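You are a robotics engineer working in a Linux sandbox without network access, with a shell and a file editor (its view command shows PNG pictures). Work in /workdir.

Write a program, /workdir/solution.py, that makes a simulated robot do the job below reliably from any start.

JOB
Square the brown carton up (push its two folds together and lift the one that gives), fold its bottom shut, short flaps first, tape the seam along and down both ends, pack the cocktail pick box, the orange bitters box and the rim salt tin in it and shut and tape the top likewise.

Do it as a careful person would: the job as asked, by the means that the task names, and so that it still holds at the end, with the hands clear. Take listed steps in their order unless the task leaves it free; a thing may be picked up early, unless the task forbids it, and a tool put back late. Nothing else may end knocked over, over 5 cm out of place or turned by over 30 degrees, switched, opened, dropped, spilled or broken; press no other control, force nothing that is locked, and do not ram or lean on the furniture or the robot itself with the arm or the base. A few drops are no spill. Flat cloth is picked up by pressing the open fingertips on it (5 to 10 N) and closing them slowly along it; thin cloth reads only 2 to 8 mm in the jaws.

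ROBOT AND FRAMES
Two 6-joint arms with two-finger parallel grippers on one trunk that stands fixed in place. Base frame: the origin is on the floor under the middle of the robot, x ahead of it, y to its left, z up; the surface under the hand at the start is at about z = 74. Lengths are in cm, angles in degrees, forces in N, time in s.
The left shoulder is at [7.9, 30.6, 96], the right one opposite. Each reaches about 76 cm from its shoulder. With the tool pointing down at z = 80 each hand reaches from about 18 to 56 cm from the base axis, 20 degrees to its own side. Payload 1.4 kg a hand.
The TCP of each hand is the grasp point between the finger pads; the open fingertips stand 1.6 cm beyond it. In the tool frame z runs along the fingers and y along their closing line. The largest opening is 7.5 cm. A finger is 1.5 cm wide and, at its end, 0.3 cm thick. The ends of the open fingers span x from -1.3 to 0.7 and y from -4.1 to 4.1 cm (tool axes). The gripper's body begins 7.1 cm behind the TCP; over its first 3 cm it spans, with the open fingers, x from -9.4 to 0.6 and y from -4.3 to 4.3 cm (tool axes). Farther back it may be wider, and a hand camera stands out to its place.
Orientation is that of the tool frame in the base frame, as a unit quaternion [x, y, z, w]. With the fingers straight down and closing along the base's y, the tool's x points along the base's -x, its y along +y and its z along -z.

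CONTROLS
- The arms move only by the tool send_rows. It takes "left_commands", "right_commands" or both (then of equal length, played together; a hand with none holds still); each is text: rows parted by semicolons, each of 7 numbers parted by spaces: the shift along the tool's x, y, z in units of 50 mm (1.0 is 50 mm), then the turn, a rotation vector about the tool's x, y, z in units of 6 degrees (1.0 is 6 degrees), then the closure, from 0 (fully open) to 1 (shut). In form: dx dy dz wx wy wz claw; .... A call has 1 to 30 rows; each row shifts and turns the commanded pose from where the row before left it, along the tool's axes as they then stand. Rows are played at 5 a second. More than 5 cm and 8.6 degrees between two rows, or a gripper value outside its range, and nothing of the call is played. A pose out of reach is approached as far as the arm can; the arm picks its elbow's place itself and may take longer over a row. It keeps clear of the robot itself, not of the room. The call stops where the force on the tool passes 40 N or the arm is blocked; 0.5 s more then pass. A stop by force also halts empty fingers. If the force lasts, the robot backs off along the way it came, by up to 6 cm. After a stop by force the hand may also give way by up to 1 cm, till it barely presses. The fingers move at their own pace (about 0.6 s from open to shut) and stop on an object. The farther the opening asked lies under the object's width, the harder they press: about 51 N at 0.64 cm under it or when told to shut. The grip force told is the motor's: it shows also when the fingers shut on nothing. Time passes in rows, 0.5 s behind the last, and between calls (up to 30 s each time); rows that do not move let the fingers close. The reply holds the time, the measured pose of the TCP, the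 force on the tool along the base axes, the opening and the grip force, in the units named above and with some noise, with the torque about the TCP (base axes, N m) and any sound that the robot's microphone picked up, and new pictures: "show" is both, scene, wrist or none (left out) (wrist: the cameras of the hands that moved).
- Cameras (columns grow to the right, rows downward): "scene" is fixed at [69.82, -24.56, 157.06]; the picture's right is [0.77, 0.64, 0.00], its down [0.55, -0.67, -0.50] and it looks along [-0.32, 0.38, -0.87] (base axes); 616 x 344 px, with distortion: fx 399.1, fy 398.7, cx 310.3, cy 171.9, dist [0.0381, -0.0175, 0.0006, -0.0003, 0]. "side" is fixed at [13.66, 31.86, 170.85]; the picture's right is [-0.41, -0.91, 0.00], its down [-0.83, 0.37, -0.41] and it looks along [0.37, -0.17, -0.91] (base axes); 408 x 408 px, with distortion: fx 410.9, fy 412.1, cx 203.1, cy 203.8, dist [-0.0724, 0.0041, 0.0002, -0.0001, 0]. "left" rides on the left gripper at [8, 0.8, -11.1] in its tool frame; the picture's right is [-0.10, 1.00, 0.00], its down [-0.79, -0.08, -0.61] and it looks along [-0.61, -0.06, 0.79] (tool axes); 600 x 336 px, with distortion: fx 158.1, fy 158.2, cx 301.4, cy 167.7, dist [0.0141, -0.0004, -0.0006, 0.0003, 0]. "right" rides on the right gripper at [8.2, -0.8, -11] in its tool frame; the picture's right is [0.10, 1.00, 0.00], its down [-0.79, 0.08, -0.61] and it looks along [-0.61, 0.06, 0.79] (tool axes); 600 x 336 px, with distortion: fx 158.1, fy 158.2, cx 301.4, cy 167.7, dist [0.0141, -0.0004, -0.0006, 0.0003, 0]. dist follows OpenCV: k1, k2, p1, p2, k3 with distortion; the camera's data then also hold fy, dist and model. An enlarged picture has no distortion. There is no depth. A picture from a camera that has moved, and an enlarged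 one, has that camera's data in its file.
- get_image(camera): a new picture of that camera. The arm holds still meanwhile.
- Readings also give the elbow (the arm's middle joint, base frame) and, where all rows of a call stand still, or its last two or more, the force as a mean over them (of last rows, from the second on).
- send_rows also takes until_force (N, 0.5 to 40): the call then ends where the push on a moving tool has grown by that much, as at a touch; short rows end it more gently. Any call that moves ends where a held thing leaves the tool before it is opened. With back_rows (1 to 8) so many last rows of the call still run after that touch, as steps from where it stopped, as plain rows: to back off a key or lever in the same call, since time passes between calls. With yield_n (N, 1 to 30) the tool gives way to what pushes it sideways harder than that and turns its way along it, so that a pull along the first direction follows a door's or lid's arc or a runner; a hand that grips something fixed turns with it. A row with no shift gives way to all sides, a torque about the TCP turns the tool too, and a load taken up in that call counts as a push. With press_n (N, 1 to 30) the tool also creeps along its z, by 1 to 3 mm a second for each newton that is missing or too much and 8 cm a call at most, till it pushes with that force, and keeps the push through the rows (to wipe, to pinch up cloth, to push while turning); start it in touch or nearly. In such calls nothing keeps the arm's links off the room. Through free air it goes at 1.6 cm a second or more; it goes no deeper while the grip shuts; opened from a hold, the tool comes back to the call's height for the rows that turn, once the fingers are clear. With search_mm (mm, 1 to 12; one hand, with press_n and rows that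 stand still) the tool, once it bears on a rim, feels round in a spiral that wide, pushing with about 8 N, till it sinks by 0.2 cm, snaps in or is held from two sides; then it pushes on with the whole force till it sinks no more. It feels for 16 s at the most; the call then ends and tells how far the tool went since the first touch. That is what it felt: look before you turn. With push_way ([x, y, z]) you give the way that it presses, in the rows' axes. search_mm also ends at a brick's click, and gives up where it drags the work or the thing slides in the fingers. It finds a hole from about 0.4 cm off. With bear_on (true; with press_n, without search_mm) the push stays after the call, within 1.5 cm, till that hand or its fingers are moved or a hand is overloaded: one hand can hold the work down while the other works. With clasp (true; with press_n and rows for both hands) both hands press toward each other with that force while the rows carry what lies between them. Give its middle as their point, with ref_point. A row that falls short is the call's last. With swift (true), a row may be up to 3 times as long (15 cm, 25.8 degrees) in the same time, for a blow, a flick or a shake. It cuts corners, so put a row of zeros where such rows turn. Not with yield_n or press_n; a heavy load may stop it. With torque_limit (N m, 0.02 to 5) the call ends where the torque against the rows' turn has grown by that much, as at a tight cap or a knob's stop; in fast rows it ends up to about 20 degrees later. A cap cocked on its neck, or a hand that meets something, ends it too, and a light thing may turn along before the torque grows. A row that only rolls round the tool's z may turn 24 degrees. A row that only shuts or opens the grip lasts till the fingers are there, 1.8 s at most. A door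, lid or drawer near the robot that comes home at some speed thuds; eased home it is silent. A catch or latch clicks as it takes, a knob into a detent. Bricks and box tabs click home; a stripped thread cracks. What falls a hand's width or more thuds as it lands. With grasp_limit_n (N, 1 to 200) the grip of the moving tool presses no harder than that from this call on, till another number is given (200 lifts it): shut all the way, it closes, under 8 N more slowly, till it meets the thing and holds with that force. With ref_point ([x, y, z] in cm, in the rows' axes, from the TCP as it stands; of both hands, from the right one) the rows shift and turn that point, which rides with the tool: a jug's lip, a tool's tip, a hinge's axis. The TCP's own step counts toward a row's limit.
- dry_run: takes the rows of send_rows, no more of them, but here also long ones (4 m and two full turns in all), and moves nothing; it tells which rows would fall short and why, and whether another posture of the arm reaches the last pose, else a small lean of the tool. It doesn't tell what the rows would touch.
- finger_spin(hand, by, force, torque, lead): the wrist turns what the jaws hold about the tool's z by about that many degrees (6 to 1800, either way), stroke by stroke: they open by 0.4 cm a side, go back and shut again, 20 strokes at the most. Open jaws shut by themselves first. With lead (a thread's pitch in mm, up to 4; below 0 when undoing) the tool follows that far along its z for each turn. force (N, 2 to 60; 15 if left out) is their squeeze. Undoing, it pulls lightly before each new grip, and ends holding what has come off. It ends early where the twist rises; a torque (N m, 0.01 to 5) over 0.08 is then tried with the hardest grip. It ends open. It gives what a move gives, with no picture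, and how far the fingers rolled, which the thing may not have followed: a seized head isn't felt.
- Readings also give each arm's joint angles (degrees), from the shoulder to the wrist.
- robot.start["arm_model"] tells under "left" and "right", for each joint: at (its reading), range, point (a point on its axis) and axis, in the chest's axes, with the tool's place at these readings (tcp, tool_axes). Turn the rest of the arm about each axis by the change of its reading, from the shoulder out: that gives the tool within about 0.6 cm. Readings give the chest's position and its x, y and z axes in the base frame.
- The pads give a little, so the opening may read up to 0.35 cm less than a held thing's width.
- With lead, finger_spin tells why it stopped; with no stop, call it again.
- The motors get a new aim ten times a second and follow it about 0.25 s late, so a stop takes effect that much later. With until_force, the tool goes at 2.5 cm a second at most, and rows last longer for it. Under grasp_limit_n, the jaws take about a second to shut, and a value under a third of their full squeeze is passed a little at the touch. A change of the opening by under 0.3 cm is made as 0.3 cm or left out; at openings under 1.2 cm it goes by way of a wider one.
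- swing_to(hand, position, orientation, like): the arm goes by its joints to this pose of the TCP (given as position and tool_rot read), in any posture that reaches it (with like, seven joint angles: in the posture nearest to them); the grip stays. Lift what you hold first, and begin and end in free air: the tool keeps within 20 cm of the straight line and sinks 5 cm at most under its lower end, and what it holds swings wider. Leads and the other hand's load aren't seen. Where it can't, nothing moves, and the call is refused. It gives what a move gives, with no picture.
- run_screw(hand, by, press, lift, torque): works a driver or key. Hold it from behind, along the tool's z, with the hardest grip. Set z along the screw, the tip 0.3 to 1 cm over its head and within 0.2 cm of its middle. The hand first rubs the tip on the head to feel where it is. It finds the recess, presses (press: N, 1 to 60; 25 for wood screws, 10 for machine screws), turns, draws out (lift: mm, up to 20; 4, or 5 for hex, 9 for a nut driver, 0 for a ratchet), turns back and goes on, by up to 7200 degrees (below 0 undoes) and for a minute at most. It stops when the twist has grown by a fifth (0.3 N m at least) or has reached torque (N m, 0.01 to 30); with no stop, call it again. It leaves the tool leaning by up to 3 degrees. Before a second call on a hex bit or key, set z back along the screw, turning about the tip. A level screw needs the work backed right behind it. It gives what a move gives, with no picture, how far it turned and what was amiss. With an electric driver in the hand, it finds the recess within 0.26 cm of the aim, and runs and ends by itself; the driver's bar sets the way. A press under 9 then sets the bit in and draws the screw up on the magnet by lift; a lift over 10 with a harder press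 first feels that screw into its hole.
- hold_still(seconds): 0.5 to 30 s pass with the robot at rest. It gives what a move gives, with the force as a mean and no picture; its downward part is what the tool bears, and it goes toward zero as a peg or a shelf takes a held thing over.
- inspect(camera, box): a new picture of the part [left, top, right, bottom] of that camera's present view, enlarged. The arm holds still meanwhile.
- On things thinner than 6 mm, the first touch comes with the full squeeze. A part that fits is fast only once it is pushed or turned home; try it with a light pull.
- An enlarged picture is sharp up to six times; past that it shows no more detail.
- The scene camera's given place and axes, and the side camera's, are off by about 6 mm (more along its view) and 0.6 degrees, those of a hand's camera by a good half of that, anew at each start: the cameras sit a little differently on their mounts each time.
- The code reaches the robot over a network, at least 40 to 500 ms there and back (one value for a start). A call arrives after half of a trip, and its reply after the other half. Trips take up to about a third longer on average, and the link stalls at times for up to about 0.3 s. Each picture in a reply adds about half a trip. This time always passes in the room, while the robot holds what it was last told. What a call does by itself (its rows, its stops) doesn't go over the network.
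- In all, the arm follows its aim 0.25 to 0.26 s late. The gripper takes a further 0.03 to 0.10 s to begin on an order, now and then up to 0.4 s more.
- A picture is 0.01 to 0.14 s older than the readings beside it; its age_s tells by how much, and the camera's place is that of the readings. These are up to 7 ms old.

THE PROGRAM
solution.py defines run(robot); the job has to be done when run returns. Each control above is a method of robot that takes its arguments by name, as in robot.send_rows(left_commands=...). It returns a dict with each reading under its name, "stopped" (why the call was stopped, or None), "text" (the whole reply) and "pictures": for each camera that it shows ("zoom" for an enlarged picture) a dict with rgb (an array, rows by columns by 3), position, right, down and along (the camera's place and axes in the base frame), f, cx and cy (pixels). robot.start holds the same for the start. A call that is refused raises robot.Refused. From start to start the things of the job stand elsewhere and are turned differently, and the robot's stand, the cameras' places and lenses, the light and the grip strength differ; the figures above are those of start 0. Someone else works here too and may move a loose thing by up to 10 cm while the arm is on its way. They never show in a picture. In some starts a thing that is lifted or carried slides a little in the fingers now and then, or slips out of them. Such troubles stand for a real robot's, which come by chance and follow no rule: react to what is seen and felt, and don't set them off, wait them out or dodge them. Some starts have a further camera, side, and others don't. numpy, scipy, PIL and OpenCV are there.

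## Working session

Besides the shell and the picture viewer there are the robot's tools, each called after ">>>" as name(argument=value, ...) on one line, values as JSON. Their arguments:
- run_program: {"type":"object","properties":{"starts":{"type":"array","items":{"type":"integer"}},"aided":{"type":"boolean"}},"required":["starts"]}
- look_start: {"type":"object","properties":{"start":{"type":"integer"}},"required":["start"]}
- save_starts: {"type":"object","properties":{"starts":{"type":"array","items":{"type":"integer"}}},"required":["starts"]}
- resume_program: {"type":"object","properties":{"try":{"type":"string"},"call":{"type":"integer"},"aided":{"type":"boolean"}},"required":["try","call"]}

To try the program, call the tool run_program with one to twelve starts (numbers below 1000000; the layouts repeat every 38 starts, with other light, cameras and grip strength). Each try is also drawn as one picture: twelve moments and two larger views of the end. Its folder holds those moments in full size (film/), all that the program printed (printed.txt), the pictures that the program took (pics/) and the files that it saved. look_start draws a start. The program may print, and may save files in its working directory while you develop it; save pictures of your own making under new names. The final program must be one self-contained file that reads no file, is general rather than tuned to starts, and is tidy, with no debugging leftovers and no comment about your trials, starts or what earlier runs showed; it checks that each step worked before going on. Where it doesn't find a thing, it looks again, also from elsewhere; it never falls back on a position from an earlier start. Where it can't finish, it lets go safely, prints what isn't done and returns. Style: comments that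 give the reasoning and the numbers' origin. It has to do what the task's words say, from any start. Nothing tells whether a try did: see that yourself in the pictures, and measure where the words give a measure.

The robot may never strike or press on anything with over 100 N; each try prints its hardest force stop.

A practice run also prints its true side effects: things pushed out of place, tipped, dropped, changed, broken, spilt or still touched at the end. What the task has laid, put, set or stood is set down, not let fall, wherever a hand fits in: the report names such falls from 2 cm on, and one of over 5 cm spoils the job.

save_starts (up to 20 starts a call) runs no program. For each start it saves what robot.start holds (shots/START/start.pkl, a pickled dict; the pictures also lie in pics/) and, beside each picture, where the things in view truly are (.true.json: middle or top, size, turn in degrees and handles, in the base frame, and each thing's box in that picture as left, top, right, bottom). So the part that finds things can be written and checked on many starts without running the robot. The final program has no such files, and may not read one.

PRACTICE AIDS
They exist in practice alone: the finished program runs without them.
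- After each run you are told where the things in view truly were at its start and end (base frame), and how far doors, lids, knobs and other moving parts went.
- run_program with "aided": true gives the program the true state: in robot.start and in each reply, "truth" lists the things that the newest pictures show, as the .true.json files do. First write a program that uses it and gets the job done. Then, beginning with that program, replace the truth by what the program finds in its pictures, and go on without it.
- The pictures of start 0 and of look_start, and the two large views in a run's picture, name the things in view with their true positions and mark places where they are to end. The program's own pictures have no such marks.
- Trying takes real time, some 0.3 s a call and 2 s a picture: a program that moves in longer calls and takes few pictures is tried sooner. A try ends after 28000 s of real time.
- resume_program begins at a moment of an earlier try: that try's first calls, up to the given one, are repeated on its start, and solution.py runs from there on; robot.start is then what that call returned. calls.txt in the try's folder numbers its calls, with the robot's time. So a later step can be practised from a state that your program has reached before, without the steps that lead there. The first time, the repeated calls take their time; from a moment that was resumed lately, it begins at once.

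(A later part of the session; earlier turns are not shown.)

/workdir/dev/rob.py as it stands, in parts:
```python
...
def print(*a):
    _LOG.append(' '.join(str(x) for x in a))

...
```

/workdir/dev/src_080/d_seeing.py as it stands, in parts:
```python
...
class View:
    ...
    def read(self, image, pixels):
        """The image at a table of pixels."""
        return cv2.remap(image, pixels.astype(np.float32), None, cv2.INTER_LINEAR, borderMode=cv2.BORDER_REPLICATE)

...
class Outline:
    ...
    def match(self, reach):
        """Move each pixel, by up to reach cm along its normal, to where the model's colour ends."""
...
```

```bash
cd /workdir/dev && ./U 082_start578262 631 1141 100 | grep -v "locate\|take tape\|ratio 1.[5-9]\|ratio 2\|carry it\|look" | cut -c1-90 | tr '\n' ';'; echo; ./U 082_start308167 147 447 75 | grep -v "carry it"; ./U 082_start375702 282 411 100 | grep "edge\|True\|False\|ratio 1.[0-4]\|ratio 0"|tr '\n' ';'; grep -h " edge [1-9]" ../runs/082*/log.txt | tr '\n' ';'
```

```text
631 == s9 tape the top 1281s cpu 59;631 position -1 0.70 [38.  17.7] 176 -154;655 tape it 0.61 ;665 heard rip snap rip;667 [True True] [-5.8 1.5 2.5];671 heard snap;683 tape ratio 0.98 scene side left right;693 tape it 0.57 ;702 MISHAP Blocked'stopped in row 21 left hand: the force on the tool passed its limit at ;703 heard snap;717 position -1 0.71 [38. 17] 176 176;732 position -1 0.70 [39.5 15. ] 170 -180;746 position 0.33 0.73 [38.7 17. ] 175 175;760 position -1 0.73 [39.5 14. ] 170 -180;774 position -1 0.76 [39. 17] 175 175;788 position -1 0.75 [39.5 14. ] 170 180;802 position 0.26 0.71 [39.7 14. ] 170 174;816 position -1 0.74 [49.6 22.7] 150 175;832 position -1 0.76 [49.5 22.5] 150 157;848 position -1 0.65 [48.8 22.8] 149 153;862 fetch tape gun -1 0.90 [-2. 2.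 0] -120.0;891 tape it 0.62 ;902 heard snap rip;903 [False True] [-0.8 0.2 0.4];904 heard rip snap;917 tape ratio 0.98 scene side left right;917 position -1 0.71 [39. 15] 172 152;933 position -1 0.72 [39.  16.5] 173 177;947 position -1 0.84 [39.5 16. ] 173 179;961 position -1 0.80 [39.  16.5] 174 178;975 position -1 0.79 [39.5 16. ] 173 179;989 position -1 0.80 [39.  16.5] 174 178;1003 position -1 0.77 [39.5 16. ] 173 179;1017 position -1 0.73 [49.5 22.5] 151 178;1032 position -1 0.63 [51. 24] 147 157;1046 position -1 0.63 [52.5 25. ] 143 152;1060 position -1 0.64 [49.5 23.1] 151 147;1075 position -1 0.64 [49.8 22.9] 150 154;1100 tape it 0.66 ;1111 heard rip snap rip;1123 edge 0 [-0. 0.3 -1.2];1124 edge 1 [ 0.4 0. -0.8];1125 [True True True True] [-0. 1.3 0.1];1126 heard rip snap rip snap;1141 == s10 put the tape gun back 2915s cpu 363;
147 look [1.4 7.7 4.8 7.7 7.6 1.9 1. 0.9] [-2. 6.8] 90.96 
147 == s2 fold its bottom shut 269s cpu 16
161 look [ 0.8 7.4 7.3 7.4 5.5 -0.5 -0.5 -0.5] [-2.1 -0.1] 82.31 
176 look [ 7.5 0.8 0.6 0.8 -0.5 -0.5 -0.5 -0.5] [0.6 1.1] 65.68 
176 fold it 1.00 
198 look [1.9 2.4 1.8 5.6 1.9 1.9 1.6 5.5 5.6 5.7] [-1.2 -3.7] 65.65 [21.2]
198 fold it 1.00 
220 look [2.7 3.5 3. 4.7 7.1 1.5 1.1 7.2 7.1 7.1] [ 0.3 -4. ] 65.93 [20.3] 
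220 fold it 0.86 
242 look [6.2 6.8 6.4 5.3 6.9 6.4] [ 0.2 -2.3] 70.10 [57.8] 
242 fold it 1.00 
249 look [ 5.2 4.1 4.1 1.8 2.5 0.8 0.8 -1.2 -0. -1.2 0.3 -1.2 -1.2 0.8 -1.2
265 look [4.3 3.7 3.4 5.5 4.1 2.3 2.4 5.5 6.2 5.8] [3.6 1.4] 87.59 [42.9] 
265 position -1 0.69 [47. 0] -93 -173
281 look [6.3 1.5] [0.2 0.3] 87.05 
281 position -1 0.69 [47. 0] -93 -133
297 look [6.6 1. ] [0.3 0.1] 86.17 
297 fold it 0.70 
326 look [5.4 6.2 5.4 5.4 6.1 5.4] [-0.3 1. ] 88.15 [75.8] 
326 fold it 0.68 
356 look [6.5 7.2 6.7 6.6 7.2 6.7] [-0.3 -0.7] 87.34 [94.2] 
356 fold it 1.00 
380 look [7.4 8.8 7.4 7.4 8.8 7.4] [-0.4 0.1] 87.50 [53.1] 
380 position -1 0.75 [47. 0] -112 -92
396 look [7.7 7.2] [0.1 0. ] 91.96 
396 fold it 0.85 
411 BLOCKED the left hand is held back
419 look [7.9 5.4 7.9 7.9 5.5 7.9] [ 0.9 -0. ] 90.41 [6.6] 
419 MISHAP Trouble'a flap does not stay folded' fold_shut:1959
425 fold it 0.86 
447 look [6.8 8.4 7.9 6.8 8.4 7.8] [ 0.2 -0. ] 88.55 [50.7] 
447 == s3 tape the bottom 845s cpu 47
447 position -1 1.00 [47. 0] -34 -114
391 edge 0 [ 0. -0.3 -0.3];392 [True True True True] [-0.3 0.7 0.2];926 edge 1 [-0.1 -0.6 -0.3];756 edge 1 [-0.1 -0.6  0. ];1124 edge 1 [ 0.4  0.  -0.8];686 edge 1 [ 0.2 -0.8 -0.2];
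```

```bash
cd /workdir/dev && cat > t61.py <<'E'
"""per fold: largest lag and extra force of either hand, and the true flap angles at the hold"""
import sys,re,glob
out=[];N=0
for run in sys.argv[1:]:
  for d in sorted(glob.glob('/workdir/runs/'+run+'*')):
    L=open(d+'/log.txt').read().split('\n');cur=None;st=''
    for l in L:
        if '== s' in l: st=l.split()[2]
        if 'fold it' in l: cur=[0,0,0,l.split()[3]]
        m=re.search(r'follow (\d+) \[\s*([\d.]+)\s+([\d.]+)\s*\] \[\s*([\d.]+)\s+([\d.]+)\s*\]',l)
        if m and cur: v=list(map(float,m.groups()));cur[:3]=max(cur[0],v[1],v[3]),max(cur[1],v[2],v[4]),int(v[0])
        elif cur and cur[2] and (re.match(r'\d+ \|C',l) or 'BLOCKED' in l):
            N+=1
            if cur[0]>1.7 or cur[1]>8: out.append((cur[0],f"{d.split('start')[1]} {st} {l.split()[0]} {cur} {'BL' if 'BLOCK' in l else ''} {l.split(' b ')[-1] if 'y None t None W -' not in l else ''}"))
            cur=None
print(N)
for _,s in sorted(out): print(s)
E
python3 t61.py 078 079 080 082
```

```text
329
55 s2 338 [0.8, 8.9, 15, '0.70']  0 152 -1 1 t 0 -1 1 1
26 s8 588 [1.2, 9.0, 10, '0.70']  90 - - - t 90 90 90 90
43 s8 589 [1.2, 8.5, 10, '0.54']  90 90 90 90 t 90 90 90 90
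45 s2 156 [1.2, 10.5, 10, '0.25'] BL 66 1 -13 0 t 1 0 2 0
240640 s2 126 [1.3, 8.8, 9, '1.00'] BL 
54 s8 615 [1.3, 9.2, 10, '1.00']  90 - 90 - t 90 90 90 89
55 s8 707 [1.4, 8.9, 10, '1.00']  90 90 90 - t 109 92 90 0
645779 s8 625 [1.4, 8.7, 10, '1.00']  
39 s8 619 [1.5, 8.4, 10, '1.00']  90 90 - 90 t 90 90 90 90
46 s8 582 [1.5, 9.1, 10, '1.00']  - 90 - 90 t 90 90 85 90
49 s8 540 [1.5, 8.5, 10, '1.00']  - 90 90 90 t 90 90 87 90
510723 s2 295 [1.8, 5.3, 10, '1.00']  
308167 s2 375 [1.9, 3.5, 10, '1.00']  
52 s8 622 [1.9, 8.5, 10, '0.63']  90 90 90 90 t 90 90 90 90
713311 s8 593 [2.0, 7.8, 10, '0.91']  
173109 s2 192 [2.1, 4.1, 10, '0.97']  
30 s2 221 [2.1, 6.6, 8, '1.00'] BL 4 -1 -1 1 t -1 0 0 0
375702 s8 661 [2.1, 6.4, 10, '1.00']  
308167 s2 411 [2.3, 12.2, 9, '0.85'] BL 
713311 s2 222 [2.3, 11.5, 9, '0.77'] BL 
41 s2 305 [2.4, 12.7, 9, '1.00'] BL 91 92 19 52 t 0 - 1 14
43 s2 244 [2.4, 6.4, 10, '0.86']  92 93 90 53 t 0 0 3 0
70 s2 295 [2.4, 10.0, 8, '0.86'] BL 93 92 22 53 t 0 0 0 14
645779 s2 258 [2.5, 10.8, 8, '0.86'] BL 
713311 s2 246 [2.6, 7.9, 10, '0.86']  
69 s2 224 [2.8, 11.1, 9, '0.86'] BL 93 93 25 52 t 0 0 0 14
75 s2 225 [3.2, 6.4, 10, '1.00']  92 91 34 51 t 0 - 4 2
443231 s2 226 [3.9, 11.0, 10, '0.53']  
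30 s2 401 [4.0, 10.8, 10, '1.00']  92 91 58 36 t -1 1 0 0
308167 s2 260 [4.2, 5.0, 10, '1.00']  
578262 s2 222 [4.3, 8.9, 10, '1.00']  
```

```bash
cd /workdir; wc -l src/*.py; cat src/k_fold.py
```

```text
   130 src/a_geometry.py
   124 src/b_arms.py
   159 src/c_things.py
   224 src/d_seeing.py
    76 src/e_paths.py
   127 src/f_rig.py
   254 src/g_bench.py
   226 src/h_survey.py
   295 src/i_carton.py
   188 src/j_square.py
   162 src/k_fold.py
   201 src/l_handle.py
   198 src/m_tape.py
    90 src/n_pack.py
    42 src/z_job.py
  2496 total


# ---------------------------------------------------------------- folding
# These strokes are laid out at a flap's hinge, with x pointing into the carton and z up.

# The shut fingers are a pyramid. These are its edges, from the tip.
RIDGES = np.array([(x, y, -3.9) for x in (0, -4.4) for y in (-1.4, 1.4)])
CREASE = (35, 22, 35, 22)  # N cm that hold a flap shut
OVERLAP = 2.2  # how far from a flap's edge it is touched
LEVEL, CREASED, DUCKED = 93, 156, 112  # how far a long flap is folded, a short one, and one that is held down under a long one
LETTING_GO = 3  # the number of steps in which a fold ends


def hinge_frame(flap, opening=90):
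    return wall_frame(flap, opening) @ shift(0, 0, HINGE[flap])


def folded(folds, flap, fold):
    return [fold if i == flap else other for i, other in enumerate(folds)]


def springs_to(depth):
    """Where a flap comes to rest after it has been held at that angle for some seconds."""
    return .6 * depth


def leaning(turn):
    """How far the fingers' foremost ridge leans toward +x."""
    ridges = at(turn, RIDGES)
    return angle(ridges[..., 0], ridges[..., 2]).max(-1)


def folding(flap, depth, opening, upper, lower, places=(-3, 0, 3)):
    """The strokes that fold a flap down to depth degrees: one for the flap, one that backs the opposite wall.

    The finger leans over a long flap's edge, for a level push would tip the carton over the other hand.
    Far past level, the jaws straddle the wall and nip the flap against it.
    """
    start, rest, straddle = min(upper[flap], 0), springs_to(depth), depth > 135
    folds = [start, start, *np.linspace(start, depth, int((depth - start) / 13) + 2), max(rest, 80), rest, rest]
    if straddle:
        lean, last, pitch, flip, y = choices((-25, 0, 25, 45), (-8, 0, 8), range(-48, 49, 12), (90, 270), (-4.5, -2, 0, 2, 4.5))
        upright = rx(pitch) @ rz(flip) @ DOWN
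    else:
        upright = any_way((8, 22, 36, 50, 65))
        way, lean, y = choices(range(len(upright)), (-25, 0, 25), places)
        upright, last = upright[way.astype(int)], 0
    hinge, opposite, tools, widths, forces = hinge_frame(flap, opening), hinge_frame(flap - 2, opening), [], [], []
    for step, fold in enumerate(folds):
        pushing, off = 1 < step < len(folds) - LETTING_GO, 2.2 * (step in (0, 1, len(folds) - 1))
        share = np.interp(fold, (20, 80), (0, 1)) if step < len(folds) - LETTING_GO else 1
        turn = ry(share * last + (1 - share) * lean) @ upright
        # A ridge that leans over the flap meets its edge before the tip meets its face.
        slope = 90 - np.clip(leaning(turn), fold, max(fold, 80))
        x, _, z = at(ry(fold), (-.3, 0, FLAP)) + at(ry(max(fold, 30)), -off * EX)
        widths.append(straddle * np.interp(fold, (100, 130, 165), (6.6, 4.4, 1.3)))
        overlap = np.interp(fold, (100, 155), (OVERLAP, 4))
        x, z = x - overlap * cos(slope), z - overlap * sin(slope)
        inner = np.sign(turn[:, 0, 1]) * widths[-1] / 2
        tools.append(hinge @ tips_at(x, y, z, turn) @ shift(0, -inner, 0))
        forces.append(pushing * CREASE[flap] * min(.2 + (fold - start) / 70, 1) / (FLAP - overlap) * at(ry(fold), EX))
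    scenes = [carton_model(opening, folded(upper, flap, fold), lower) for fold in folds]
    over = straddle | (np.abs(leaning(ry(lean) @ upright) - 39) < 16)
    push = Stroke(table_of(tools)[over], scenes, widths, forces @ hinge[:3, :3].T, touching=6, lines=(y - np.median(y))[over],
                  liking=(-np.abs(y) / 40 - np.abs(last) / 80 - np.abs(lean) / 400)[over])
    (turns, liking), offs = gripping_turns(), [2.5] + (len(folds) - 2) * [.5] + [2.5]
    way, y = choices(range(len(turns)), np.unique(y))
    back = Stroke(table_of([opposite @ tips_at(-off, -y, -1.7, turns[way.astype(int)]) for off in offs]), scenes, lines=y,
                  liking=liking[way.astype(int)], forces=np.outer(np.maximum(np.array(forces)[:, 0], 0), opposite[:3, 0]))
    return push, back


def ducking(flap, y, back):
    """Back the wall opposite a long flap with one finger, while the other holds down the short flap at y."""
    pitch, lean, yaw, flip = choices(range(20, 71, 7), (-20, -10, 0, 10), (-20, -10, 0, 10, 20), (90, 270))
    turn = ry(lean) @ rz(yaw) @ rx(np.sign(y) * pitch) @ rz(flip) @ DOWN
    steep = leaning(rz(np.sign(y) * 90) @ turn) < 71  # or the finger would come to rest on the short flap's hinge
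    stages = np.array([0, 1] + (len(back.scenes) - 4) * [2] + [1, 0])  # straight down at last, or the carton is dragged along
    low = HINGE[1] - HINGE[0] + at(ry(DUCKED), (-.3, 0, 10.7 - abs(y)))[2]
    tools = [hinge_frame(flap - 2) @ tips_at(*tip, turn) @ shift(0, -2 * np.sign(turn[:, 0, 1]), 0)
             for tip in ((2, -1.7 * y, 3.5), (2.4, -y, 2), (3.2, -y, low))]
    return Stroke(table_of(tools)[steep][:, stages], back.scenes, 4., back.forces - np.outer(stages == 2, 6 * EZ),
                  touching=7, slack=.3, liking=(-np.abs(lean) / 60 - np.abs(yaw) / 100)[steep])


def pinning(flap, scenes):
    """Press a long flap shut, and with it the short ones. The carton is then held by its friction on the table."""
    turn = any_way((8, 22, 36, 50))
    turn = turn[leaning(turn) < 36]
    folds = np.array([28, 65] + (len(scenes) - 4) * [90] + [65, 28])
    return Stroke(table_of([hinge_frame(flap) @ tips_at(*at(ry(fold), (-.5, 0, 4)), turn) for fold in folds]), scenes,
                  forces=np.outer(np.interp(folds, (55, 90), (0, 13)), -EZ), touching=4)


def either_way(bench, strokes, frame):
    """The merit of the best plans for two strokes, whichever hand takes which, and those plans."""
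    return max([both_plans(bench, strokes[::way], frame) for way in (1, -1)], key=liked)


def fold_planner(bench, flap, depth):
    """Over the tall goods, short flap 3 cannot be creased far enough to stay down by itself."""
    if flap % 2 or not bench.packed:
        push, back = folding(flap, depth, **bench.folds)
    elif is_down(bench, flap - 2, LEVEL):
        push, back = folding(flap, depth, **bench.folds, places=[0])
        back = pinning(flap - 2, back.scenes)
    else:
        y = 7.2 * (1 - flap)
        push, back = folding(flap, depth, 90, folded(bench.folds["upper"], 3, DUCKED), SHUT, [.9 * y])
        back = ducking(flap, y, back)
    return lambda frame: either_way(bench, (push, back), frame)


def is_down(bench, flap, depth):
    return bench.folds["upper"][flap] > min(springs_to(depth) - 14, 50)  # lower down, its angle hardly shows


def fold_down(bench, flap, wanted):
    """Fold a flap, and tell whether it has stayed down as far as wanted.

    The first flap trues a skewed carton up. That shifts the wall, so the jaws cannot straddle it yet.
    """
    depth = wanted if abs(bench.folds["opening"] - 90) < 17 else LEVEL
    plans = begin(bench, position(bench, lambda bench: fold_planner(bench, flap, depth)), "fold it")
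    doubt = .1
    with bench.attempt(plans):
        bench.play(plans, STEPS[:2])
        bench.follow(plans, STEPS[2:-LETTING_GO])
        bench.rig.robot.hold_still(seconds=7)  # the crease sets with time
        note(ctruth())
        doubt = -.05
        bench.play(plans, STEPS[-LETTING_GO:])
    upper = bench.folds["upper"]
    kept = upper if flap % 2 else np.maximum(upper, (0, 88, 0, 88))  # a long flap keeps the short ones down
    set_carton(bench, upper=folded(upper, flap, 3))
    look(bench, [flap], 6, [dict(upper=folded(kept, flap, springs_to(depth)), doubt=doubt), dict(upper=folded(upper, flap, 25), doubt=0)])
    return upright(bench) and depth == wanted and is_down(bench, flap, depth)


def fold_pair(bench, depths):
    """Fold two opposite flaps to their depths, the handier one first."""
    tight = 2 * (bench.folds["opening"] < 90)  # the long flap toward which short flap 1 is skewed
    flaps = sorted(depths, key=lambda flap: (flap == tight) / 2 - fold_planner(bench, flap, depths[flap])(bench.poses[CARTON])[0])
    return all(fold_down(bench, flap, depths[flap]) for flap in flaps)


def fold_shut(bench):
    """The long flaps jam on short ones that stand up at all, so these are creased as far as the goods allow."""
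    for _ in range(5):
        stand_up(bench)
        short, upper = {1: 150, 3: 116} if bench.packed else {1: CREASED, 3: CREASED}, bench.folds["upper"]
        covered = max(upper[::2]) > 12 and all(is_down(bench, *fold) for fold in short.items())
        if covered or fold_pair(bench, short):
            if fold_pair(bench, {flap: LEVEL for flap in (0, 2) if not is_down(bench, flap, LEVEL)}):
                return
    raise Trouble("a flap does not stay folded")


def turn_over(bench):
    if bench.folds["lower"] == OPEN:
        set_carton(bench, bench.poses[CARTON] @ ry(180), opening=180 - bench.folds["opening"], upper=OPEN, lower=SHUT)
    stand_up(bench)
```

```bash
cd /workdir; cat src/i_carton.py
```

```text
# ---------------------------------------------------------------- keeping track of the carton

def set_carton(bench, frame=None, **folds):
    """Note where the carton is and how it is folded (the arguments of carton_model)."""
    bench.folds.update(folds)
    bench.models[CARTON] = carton_model(**bench.folds)
    if frame is not None:
        bench.poses[CARTON] = frame


def turn_frame(bench, turn):
    """Count the carton's walls from its other side, if the turn is 180 degrees."""
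    set_carton(bench, bench.poses[CARTON] @ rz(turn), upper=np.roll(bench.folds["upper"], turn // 90))


def pictures(bench):
    return [bench.rig.view(camera) for camera in (*bench.rig.seats, *HANDS)]


def look(bench, flaps=(), skew=1., alternatives=()):
    """Find the carton anew, with the angles of these upper flaps; skew is the doubt about its squareness.

    The alternatives are other ways in which it may stand or be folded. A flap seen against the
    carton has no outline, so an alternative has to match clearly better than what is expected.
    """
    views, others, results = pictures(bench), bench.solids(CARTON), []
    spread = [2, 2, 8, skew] + [10 if i in flaps else .01 for i in range(4)]

    def try_out(frame, opening, upper, lower, doubt=.05):
        x, share, count = fit(lambda x: moved(slid(frame, x), carton_model(opening + x[3], upper + x[4:], lower)),
                              spread, views, others)
        results.append((share * (count > 40) - doubt, slid(frame, x), dict(opening=opening + x[3], upper=upper + x[4:], lower=lower)))

    states = [{"frame": bench.poses[CARTON], **bench.folds, **change} for change in (dict(doubt=0), *alternatives)]
    for state in states:
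        try_out(**state)
    sheared = [] if braced(bench) or upright(bench) else [states[0] | way | dict(doubt=.05) for way in shears(bench)]
    toppled = [states[0] | dict(frame=resting(bench, bench.poses[CARTON] @ turned(turn)), doubt=.12) for turn in quarter_turns(bench)]
    for state in states + sheared + toppled:
        if max(map(first, results)) < .55:
            level = pose(r=state["frame"][:3, :3])
            model = moved(level, carton_model(state["opening"], state["upper"], state["lower"]))
            for guess in guesses(model, views, place(state["frame"]), 22, range(-88, 89, 8), others):
                try_out(**state | dict(frame=guess @ level))
    if flaps:  # every fold gets its turn in the place that was found
        found = max(results, key=first)[1]
        for state in states:
            try_out(**state | dict(frame=found))
    share, frame, folds = max(results, key=first)
    note('look', vec(*map(first, results)) * 10, (place(frame) - place(bench.poses[CARTON]))[:2], folds['opening'], folds['upper'][list(flaps)], cerr(frame, folds['opening']))
    if share < .35:
        raise Trouble("the carton does not look as it should")
    set_carton(bench, frame, **folds)
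    return views


def lowest(frames, points):
    return at(frames, points)[..., 2].min(-1)


def resting(bench, frame):
    return shift(0, 0, TABLE - lowest(frame, edge_points(bench.models[CARTON]))) @ frame


def quarter_turns(bench):
    """The rotation vectors, in the carton's frame, that lay it on each of its upright faces."""
    up, inward = bench.poses[CARTON][2, :3], [EZ, -EZ] + [wall_frame(i, bench.folds["opening"])[:3, 0] for i in range(4)]
    return [unit(np.cross(way, up)) * np.degrees(np.arccos(way @ up)) for way in inward if abs(way @ up) < .5]


def opened(bench, frame, opening):
    """The lying carton's frame once it has opened that far, with its lower wall where it is."""
    return frame @ pose(ahead_of_middle(bench.folds["opening"]) - ahead_of_middle(opening))


def shears(bench):
    return [dict(frame=opened(bench, bench.poses[CARTON], opening), opening=opening) for opening in (88, 75, 101, 60, 42, 24, 7)]


def upright(bench):
    return bench.poses[CARTON][2, 2] > .5


def braced(bench):
    """Until flaps are folded in, a few newtons shear the carton."""
    return max(*bench.folds["upper"], *bench.folds["lower"]) > 60


def spots(bench, frame, turns):
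    """Places where the carton, level as in this frame and turned by the turns, stands free; roomy and near ones first."""
    for room, turns in ((2, turns), (1, turns), (1, turns[1:] - np.diff(turns) / 2)):
        x, y, turn = choices(np.arange(20, 63, 1.5 * room), np.arange(-45, 46, 1.5 * room), turns)
        frames = shift(x, y, frame[2, 3]) @ rz(turn) @ pose(r=frame[:3, :3])
        frames = frames[np.argsort(norm(place(frames) - place(frame)) + np.abs(wrap(turn)) / 8)]
        frames = frames[steady(bench, frames)]
        yield from frames[carton_room(bench, frames) > room]


def steady(bench, frames):
    return gaps(at(frames, edge_points(bench.models[CARTON][:4])[::4]), bench.off_table).min(-1) > 0


def carton_room(bench, frames, model=None):
    return gaps(at(frames, edge_points(model or bench.models[CARTON])[::5]), bench.solids(CARTON) + bench.walls + TRUNK).min(-1)


def best_of(candidates, judges, good=.85):
    """The candidate whose worst merit is highest, and that merit. The longer the search, the less counts as good."""
    best, judges = (None, ENOUGH), list(judges)
    for tried, candidate in enumerate(candidates):
        worst = 1
        for judge in judges:
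            worst = min(worst, judge(candidate))
            if worst <= best[1]:
                judges.insert(0, judges.pop(judges.index(judge)))  # it is likely to turn down the next one too
                break
        else:
            best = candidate, worst
        if best[1] >= max(good - tried / 4000, ENOUGH + .1):
            break
    return best


def best_plan(bench, hand, stroke, frames, things=(CARTON,)):
    """The merit of the hand's best plan, and that plan in a list."""
    plans = bench.plans(hand, stroke, frames, things)[:1]
    return plans[0].merit if plans else -1, plans


def both_plans(bench, strokes, frames, things=(CARTON,), most=60):
    """The merit of the best plans for the left and the right hand's stroke, and those plans."""
    right = bench.plans(RIGHT, strokes[1], frames, things, most)
    return best_pair(right and bench.plans(LEFT, strokes[0], frames, things, most), right)


def begin(bench, planner, what, **doubts):
    """Bring the hands to the carton, and see that it has stayed put meanwhile. Returns their plans."""
    for _ in range(3):
        frame = bench.poses[CARTON]
        merit, plans = planner(frame)
        if not plans:
            raise Trouble(f"the hands cannot get at the carton to {what}")
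        note(what, merit, [plan.hand for plan in plans])
        bench.ready(*plans)
        look(bench, **doubts)
        change = bench.poses[CARTON] @ inv(frame)
        if max(norm(place(change @ t) - place(t)) for _, t in moved(frame, bench.models[CARTON])) < 1.2:
            for plan in plans:
                plan.frames = change @ plan.frames
            return plans
        bench.back_out([plan.hand for plan in plans])
    raise Trouble("the carton does not stay put")


# ---------------------------------------------------------------- carrying the carton

CARRYING = np.array([0, 1] + 11 * [2] + [1, 0])  # step by step: clear of the carton, at it, holding it


def tips_at(x, y, z, turn):
    """The tool, turned so, with the fingertips at that point."""
    return shift(x, y, z) @ turn @ pose(-TIP)


@functools.cache
def gripping_turns():
    """The turns in which shut fingers hold on a wall whose normal is x, and how they are liked.

    The pads grip it head on, and the fingers' backs at a flat angle. In between, the smooth nails slide on it.
    Always a single corner touches, about which the carton can swing.
    """
    around, slant, toward = np.hstack([choices(range(0, 360, 30), [13], [toward for toward in range(0, 360, 30) if toward % 90]),
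                                       choices(range(0, 360, 12), (48, 55, 62), (65, 115, 245, 295))])
    return rx(around) @ ry(slant - 90) @ rz(toward) @ DOWN, (slant < 45) / 15 - np.abs(slant - 55) / 1000


def pinch(bench, wall, point, scenes):
    """Press a wall, level with the point. From about 15 N on, the tips dig into the card and the wrists give way sideways."""
    (turns, liking), frame = gripping_turns(), wall_frame(wall, bench.folds["opening"])
    across = unit(place(frame))
    touch = place(frame) + point - across * (point @ frame[:3, 0]) / (across @ frame[:3, 0])
    force = (7 if braced(bench) else 4.5) + 1.2 * len(bench.packed)
    tools = [pose(touch, frame[:3, :3]) @ tips_at(-gap, 0, 0, turns) for gap in (2.5, .35, .35)]
    return Stroke(table_of(tools)[:, CARRYING], scenes, forces=np.outer(CARRYING == 2, -force * across), liking=liking)


def carrier(bench, turn=np.zeros(3)):
    """The planner for carrying the carton between both hands from one frame to another.

    It is pinched toward the side that is to be on top, so that its own weight swings it by the
    turn. Friction stops the swing short; so the carton lands as if it rolled over an edge.
    """
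    model, points = bench.models[CARTON], edge_points(bench.models[CARTON])
    before, after, beyond_ = (bench.poses[CARTON] @ turned(np.outer((0, 1, 1.07 if braced(bench) else 1.03), turn)))[:, 2, :3]
    point = beyond_ * (4.8, 7.5, 3.3)
    swings = pose(point) @ turned(-np.outer(np.interp(range(len(CARRYING)), (3, 9), (1, 0)), turn)) @ pose(-point)
    walls = [wall for wall in range(4) if np.abs([before, after] @ wall_frame(wall, bench.folds["opening"])[:3, 0]).max() < .5]
    pinches = {wall: pinch(bench, wall, point, [moved(swing, model) for swing in swings]) for wall in walls}

    def plan(start, goal):
        held, back = start @ inv(swings[0]), start[:3, :3] @ after * (1, 1, 0)
        way = np.concatenate([[held], between(held, pose(3.5 * back) @ goal, 7)])
        for height in (1.5, 7):
            lifted = shift(0, 0, np.maximum.accumulate(TABLE + height - lowest(way @ swings[3:-4], points))) @ way
            if carton_room(bench, lifted @ swings[3:-4]).min() > min(1, carton_room(bench, start) - .1):
                landing = pose(2.5 * back + 1.5 * EZ) @ goal
                frames = np.concatenate([3 * [held], lifted, [landing], 3 * [shift(0, 0, -.15) @ goal]])
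                return max([both_plans(bench, (pinches[wall], pinches[(wall + 2) % 4]), frames) for wall in walls], key=liked)
        return -1, ()
    return plan


def ease(bench, plans):
    """Pushing along their fingers, the hands are so stiff that a few millimetres too many double the pinch."""
    wanted = norm(plans[0].forces()[2])
    felt = -np.mean([bench.rig.force(plan.hand) @ unit(plan.forces()[2]) for plan in plans]) - 3  # less the joints' friction
    for plan in plans:
        plan.extra_force = plan.forces() * min(1 - felt / wanted, 0)


def carry(bench, planner):
    plans = begin(bench, planner, "carry it")
    with bench.attempt(plans):
        bench.play(plans, STEPS[:3], speed=3)
        ease(bench, plans)
        note(ctruth())
        bench.play(plans, STEPS[3:-3], speed=7)
        note(ctruth())
        bench.play(plans, STEPS[-3:-2], speed=4)
        bench.play(plans, STEPS[-2:], speed=4)
    left_behind = [dict(frame=bench.poses[CARTON])] if braced(bench) or upright(bench) else shears(bench)
    set_carton(bench, resting(bench, plans[0].frames[-1]))
    look(bench, skew=5, alternatives=left_behind)


def next_stop(bench, carrying, goal):
    """Where the wrists cannot turn the carton as far as the goal in one go, it is set down on the way."""
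    frame = bench.poses[CARTON]
    legs = [lambda stop: carrying(frame, stop)[0], lambda stop: carrying(stop, goal)[0]]
    if legs[0](goal) > .3:
        return goal
    stops = list(itertools.islice(spots(bench, between(frame, goal, 2)[0], np.arange(-40, 41, 5)), 1500))
    stop, _ = best_of(stops, legs, .6)
    return best_of(stops, legs[:1], FAIR)[0] if stop is None else stop


def best_spot(bench, judges, turns, good):
    """The place for the carton that the judges like best, and its merit. A tight one is sought ever more finely."""
    goal, merit = best_of(spots(bench, bench.poses[CARTON], turns), judges, good)
    for step in (1, .7, .4):
        if goal is not None and merit < good:
            near = np.array([slid(goal, step * vec(*x)) for x in itertools.product((0, -1, 1), (0, -1, 1), (0, -4, 4))])
            goal, merit = best_of(near[steady(bench, near) & (carton_room(bench, near) > 1)], judges, good)
    return goal, merit


def position(bench, planning):
    """Unless a step can be done where the carton is, carry it to where it can. planning(bench) is its planner."""
    goal = None
    for _ in range(7):
        frame, planner, carrying = bench.poses[CARTON], planning(bench), carrier(bench)
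        if (merit := planner(frame)[0]) > FAIR:
            break
        if goal is None or norm(goal[2] - frame[2]) > .1:  # it may have fallen over on the way
            judges = [lambda goal: planner(goal)[0], lambda goal: carrying(goal, goal)[0] + .2]
            goal, better = best_spot(bench, judges, np.arange(-90, 91, 10), .7)
        note('position', merit, better, goal is not None and (place(goal)[:2], round(heading(goal, 1)), round(heading(frame, 1))))
        if goal is None or better < merit + .1 or (stop := next_stop(bench, carrying, goal)) is None:
            break
        carry(bench, lambda start: carrying(start, stop))
        goal = None if stop is goal else goal
    return planning(bench)


def tipping(bench):
    """The planner for a quarter turn that raises the end which is to be shut; about the carton's length, if that does it."""
    frame = bench.poses[CARTON]
    turns = [turn for turn in quarter_turns(bench) if (frame @ turned(turn) - frame)[2, 2] > .5]
    carriers = [(turned(turn), carrier(bench, turn)) for turn in [turn for turn in turns if abs(turn[1]) > 45] or turns]

    def plan(start):
        goals = [(carrying, resting(bench, start @ turn)) for turn, carrying in carriers]
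        return max([carrying(start, goal) for carrying, goal in goals if steady(bench, goal) and carton_room(bench, goal) > 1],
                   key=liked, default=(-1, ()))
    return plan


def stand_up(bench):
    for _ in range(6):
        if upright(bench):
            return
        carry(bench, position(bench, tipping))
    raise Trouble("the carton does not stand up")
```

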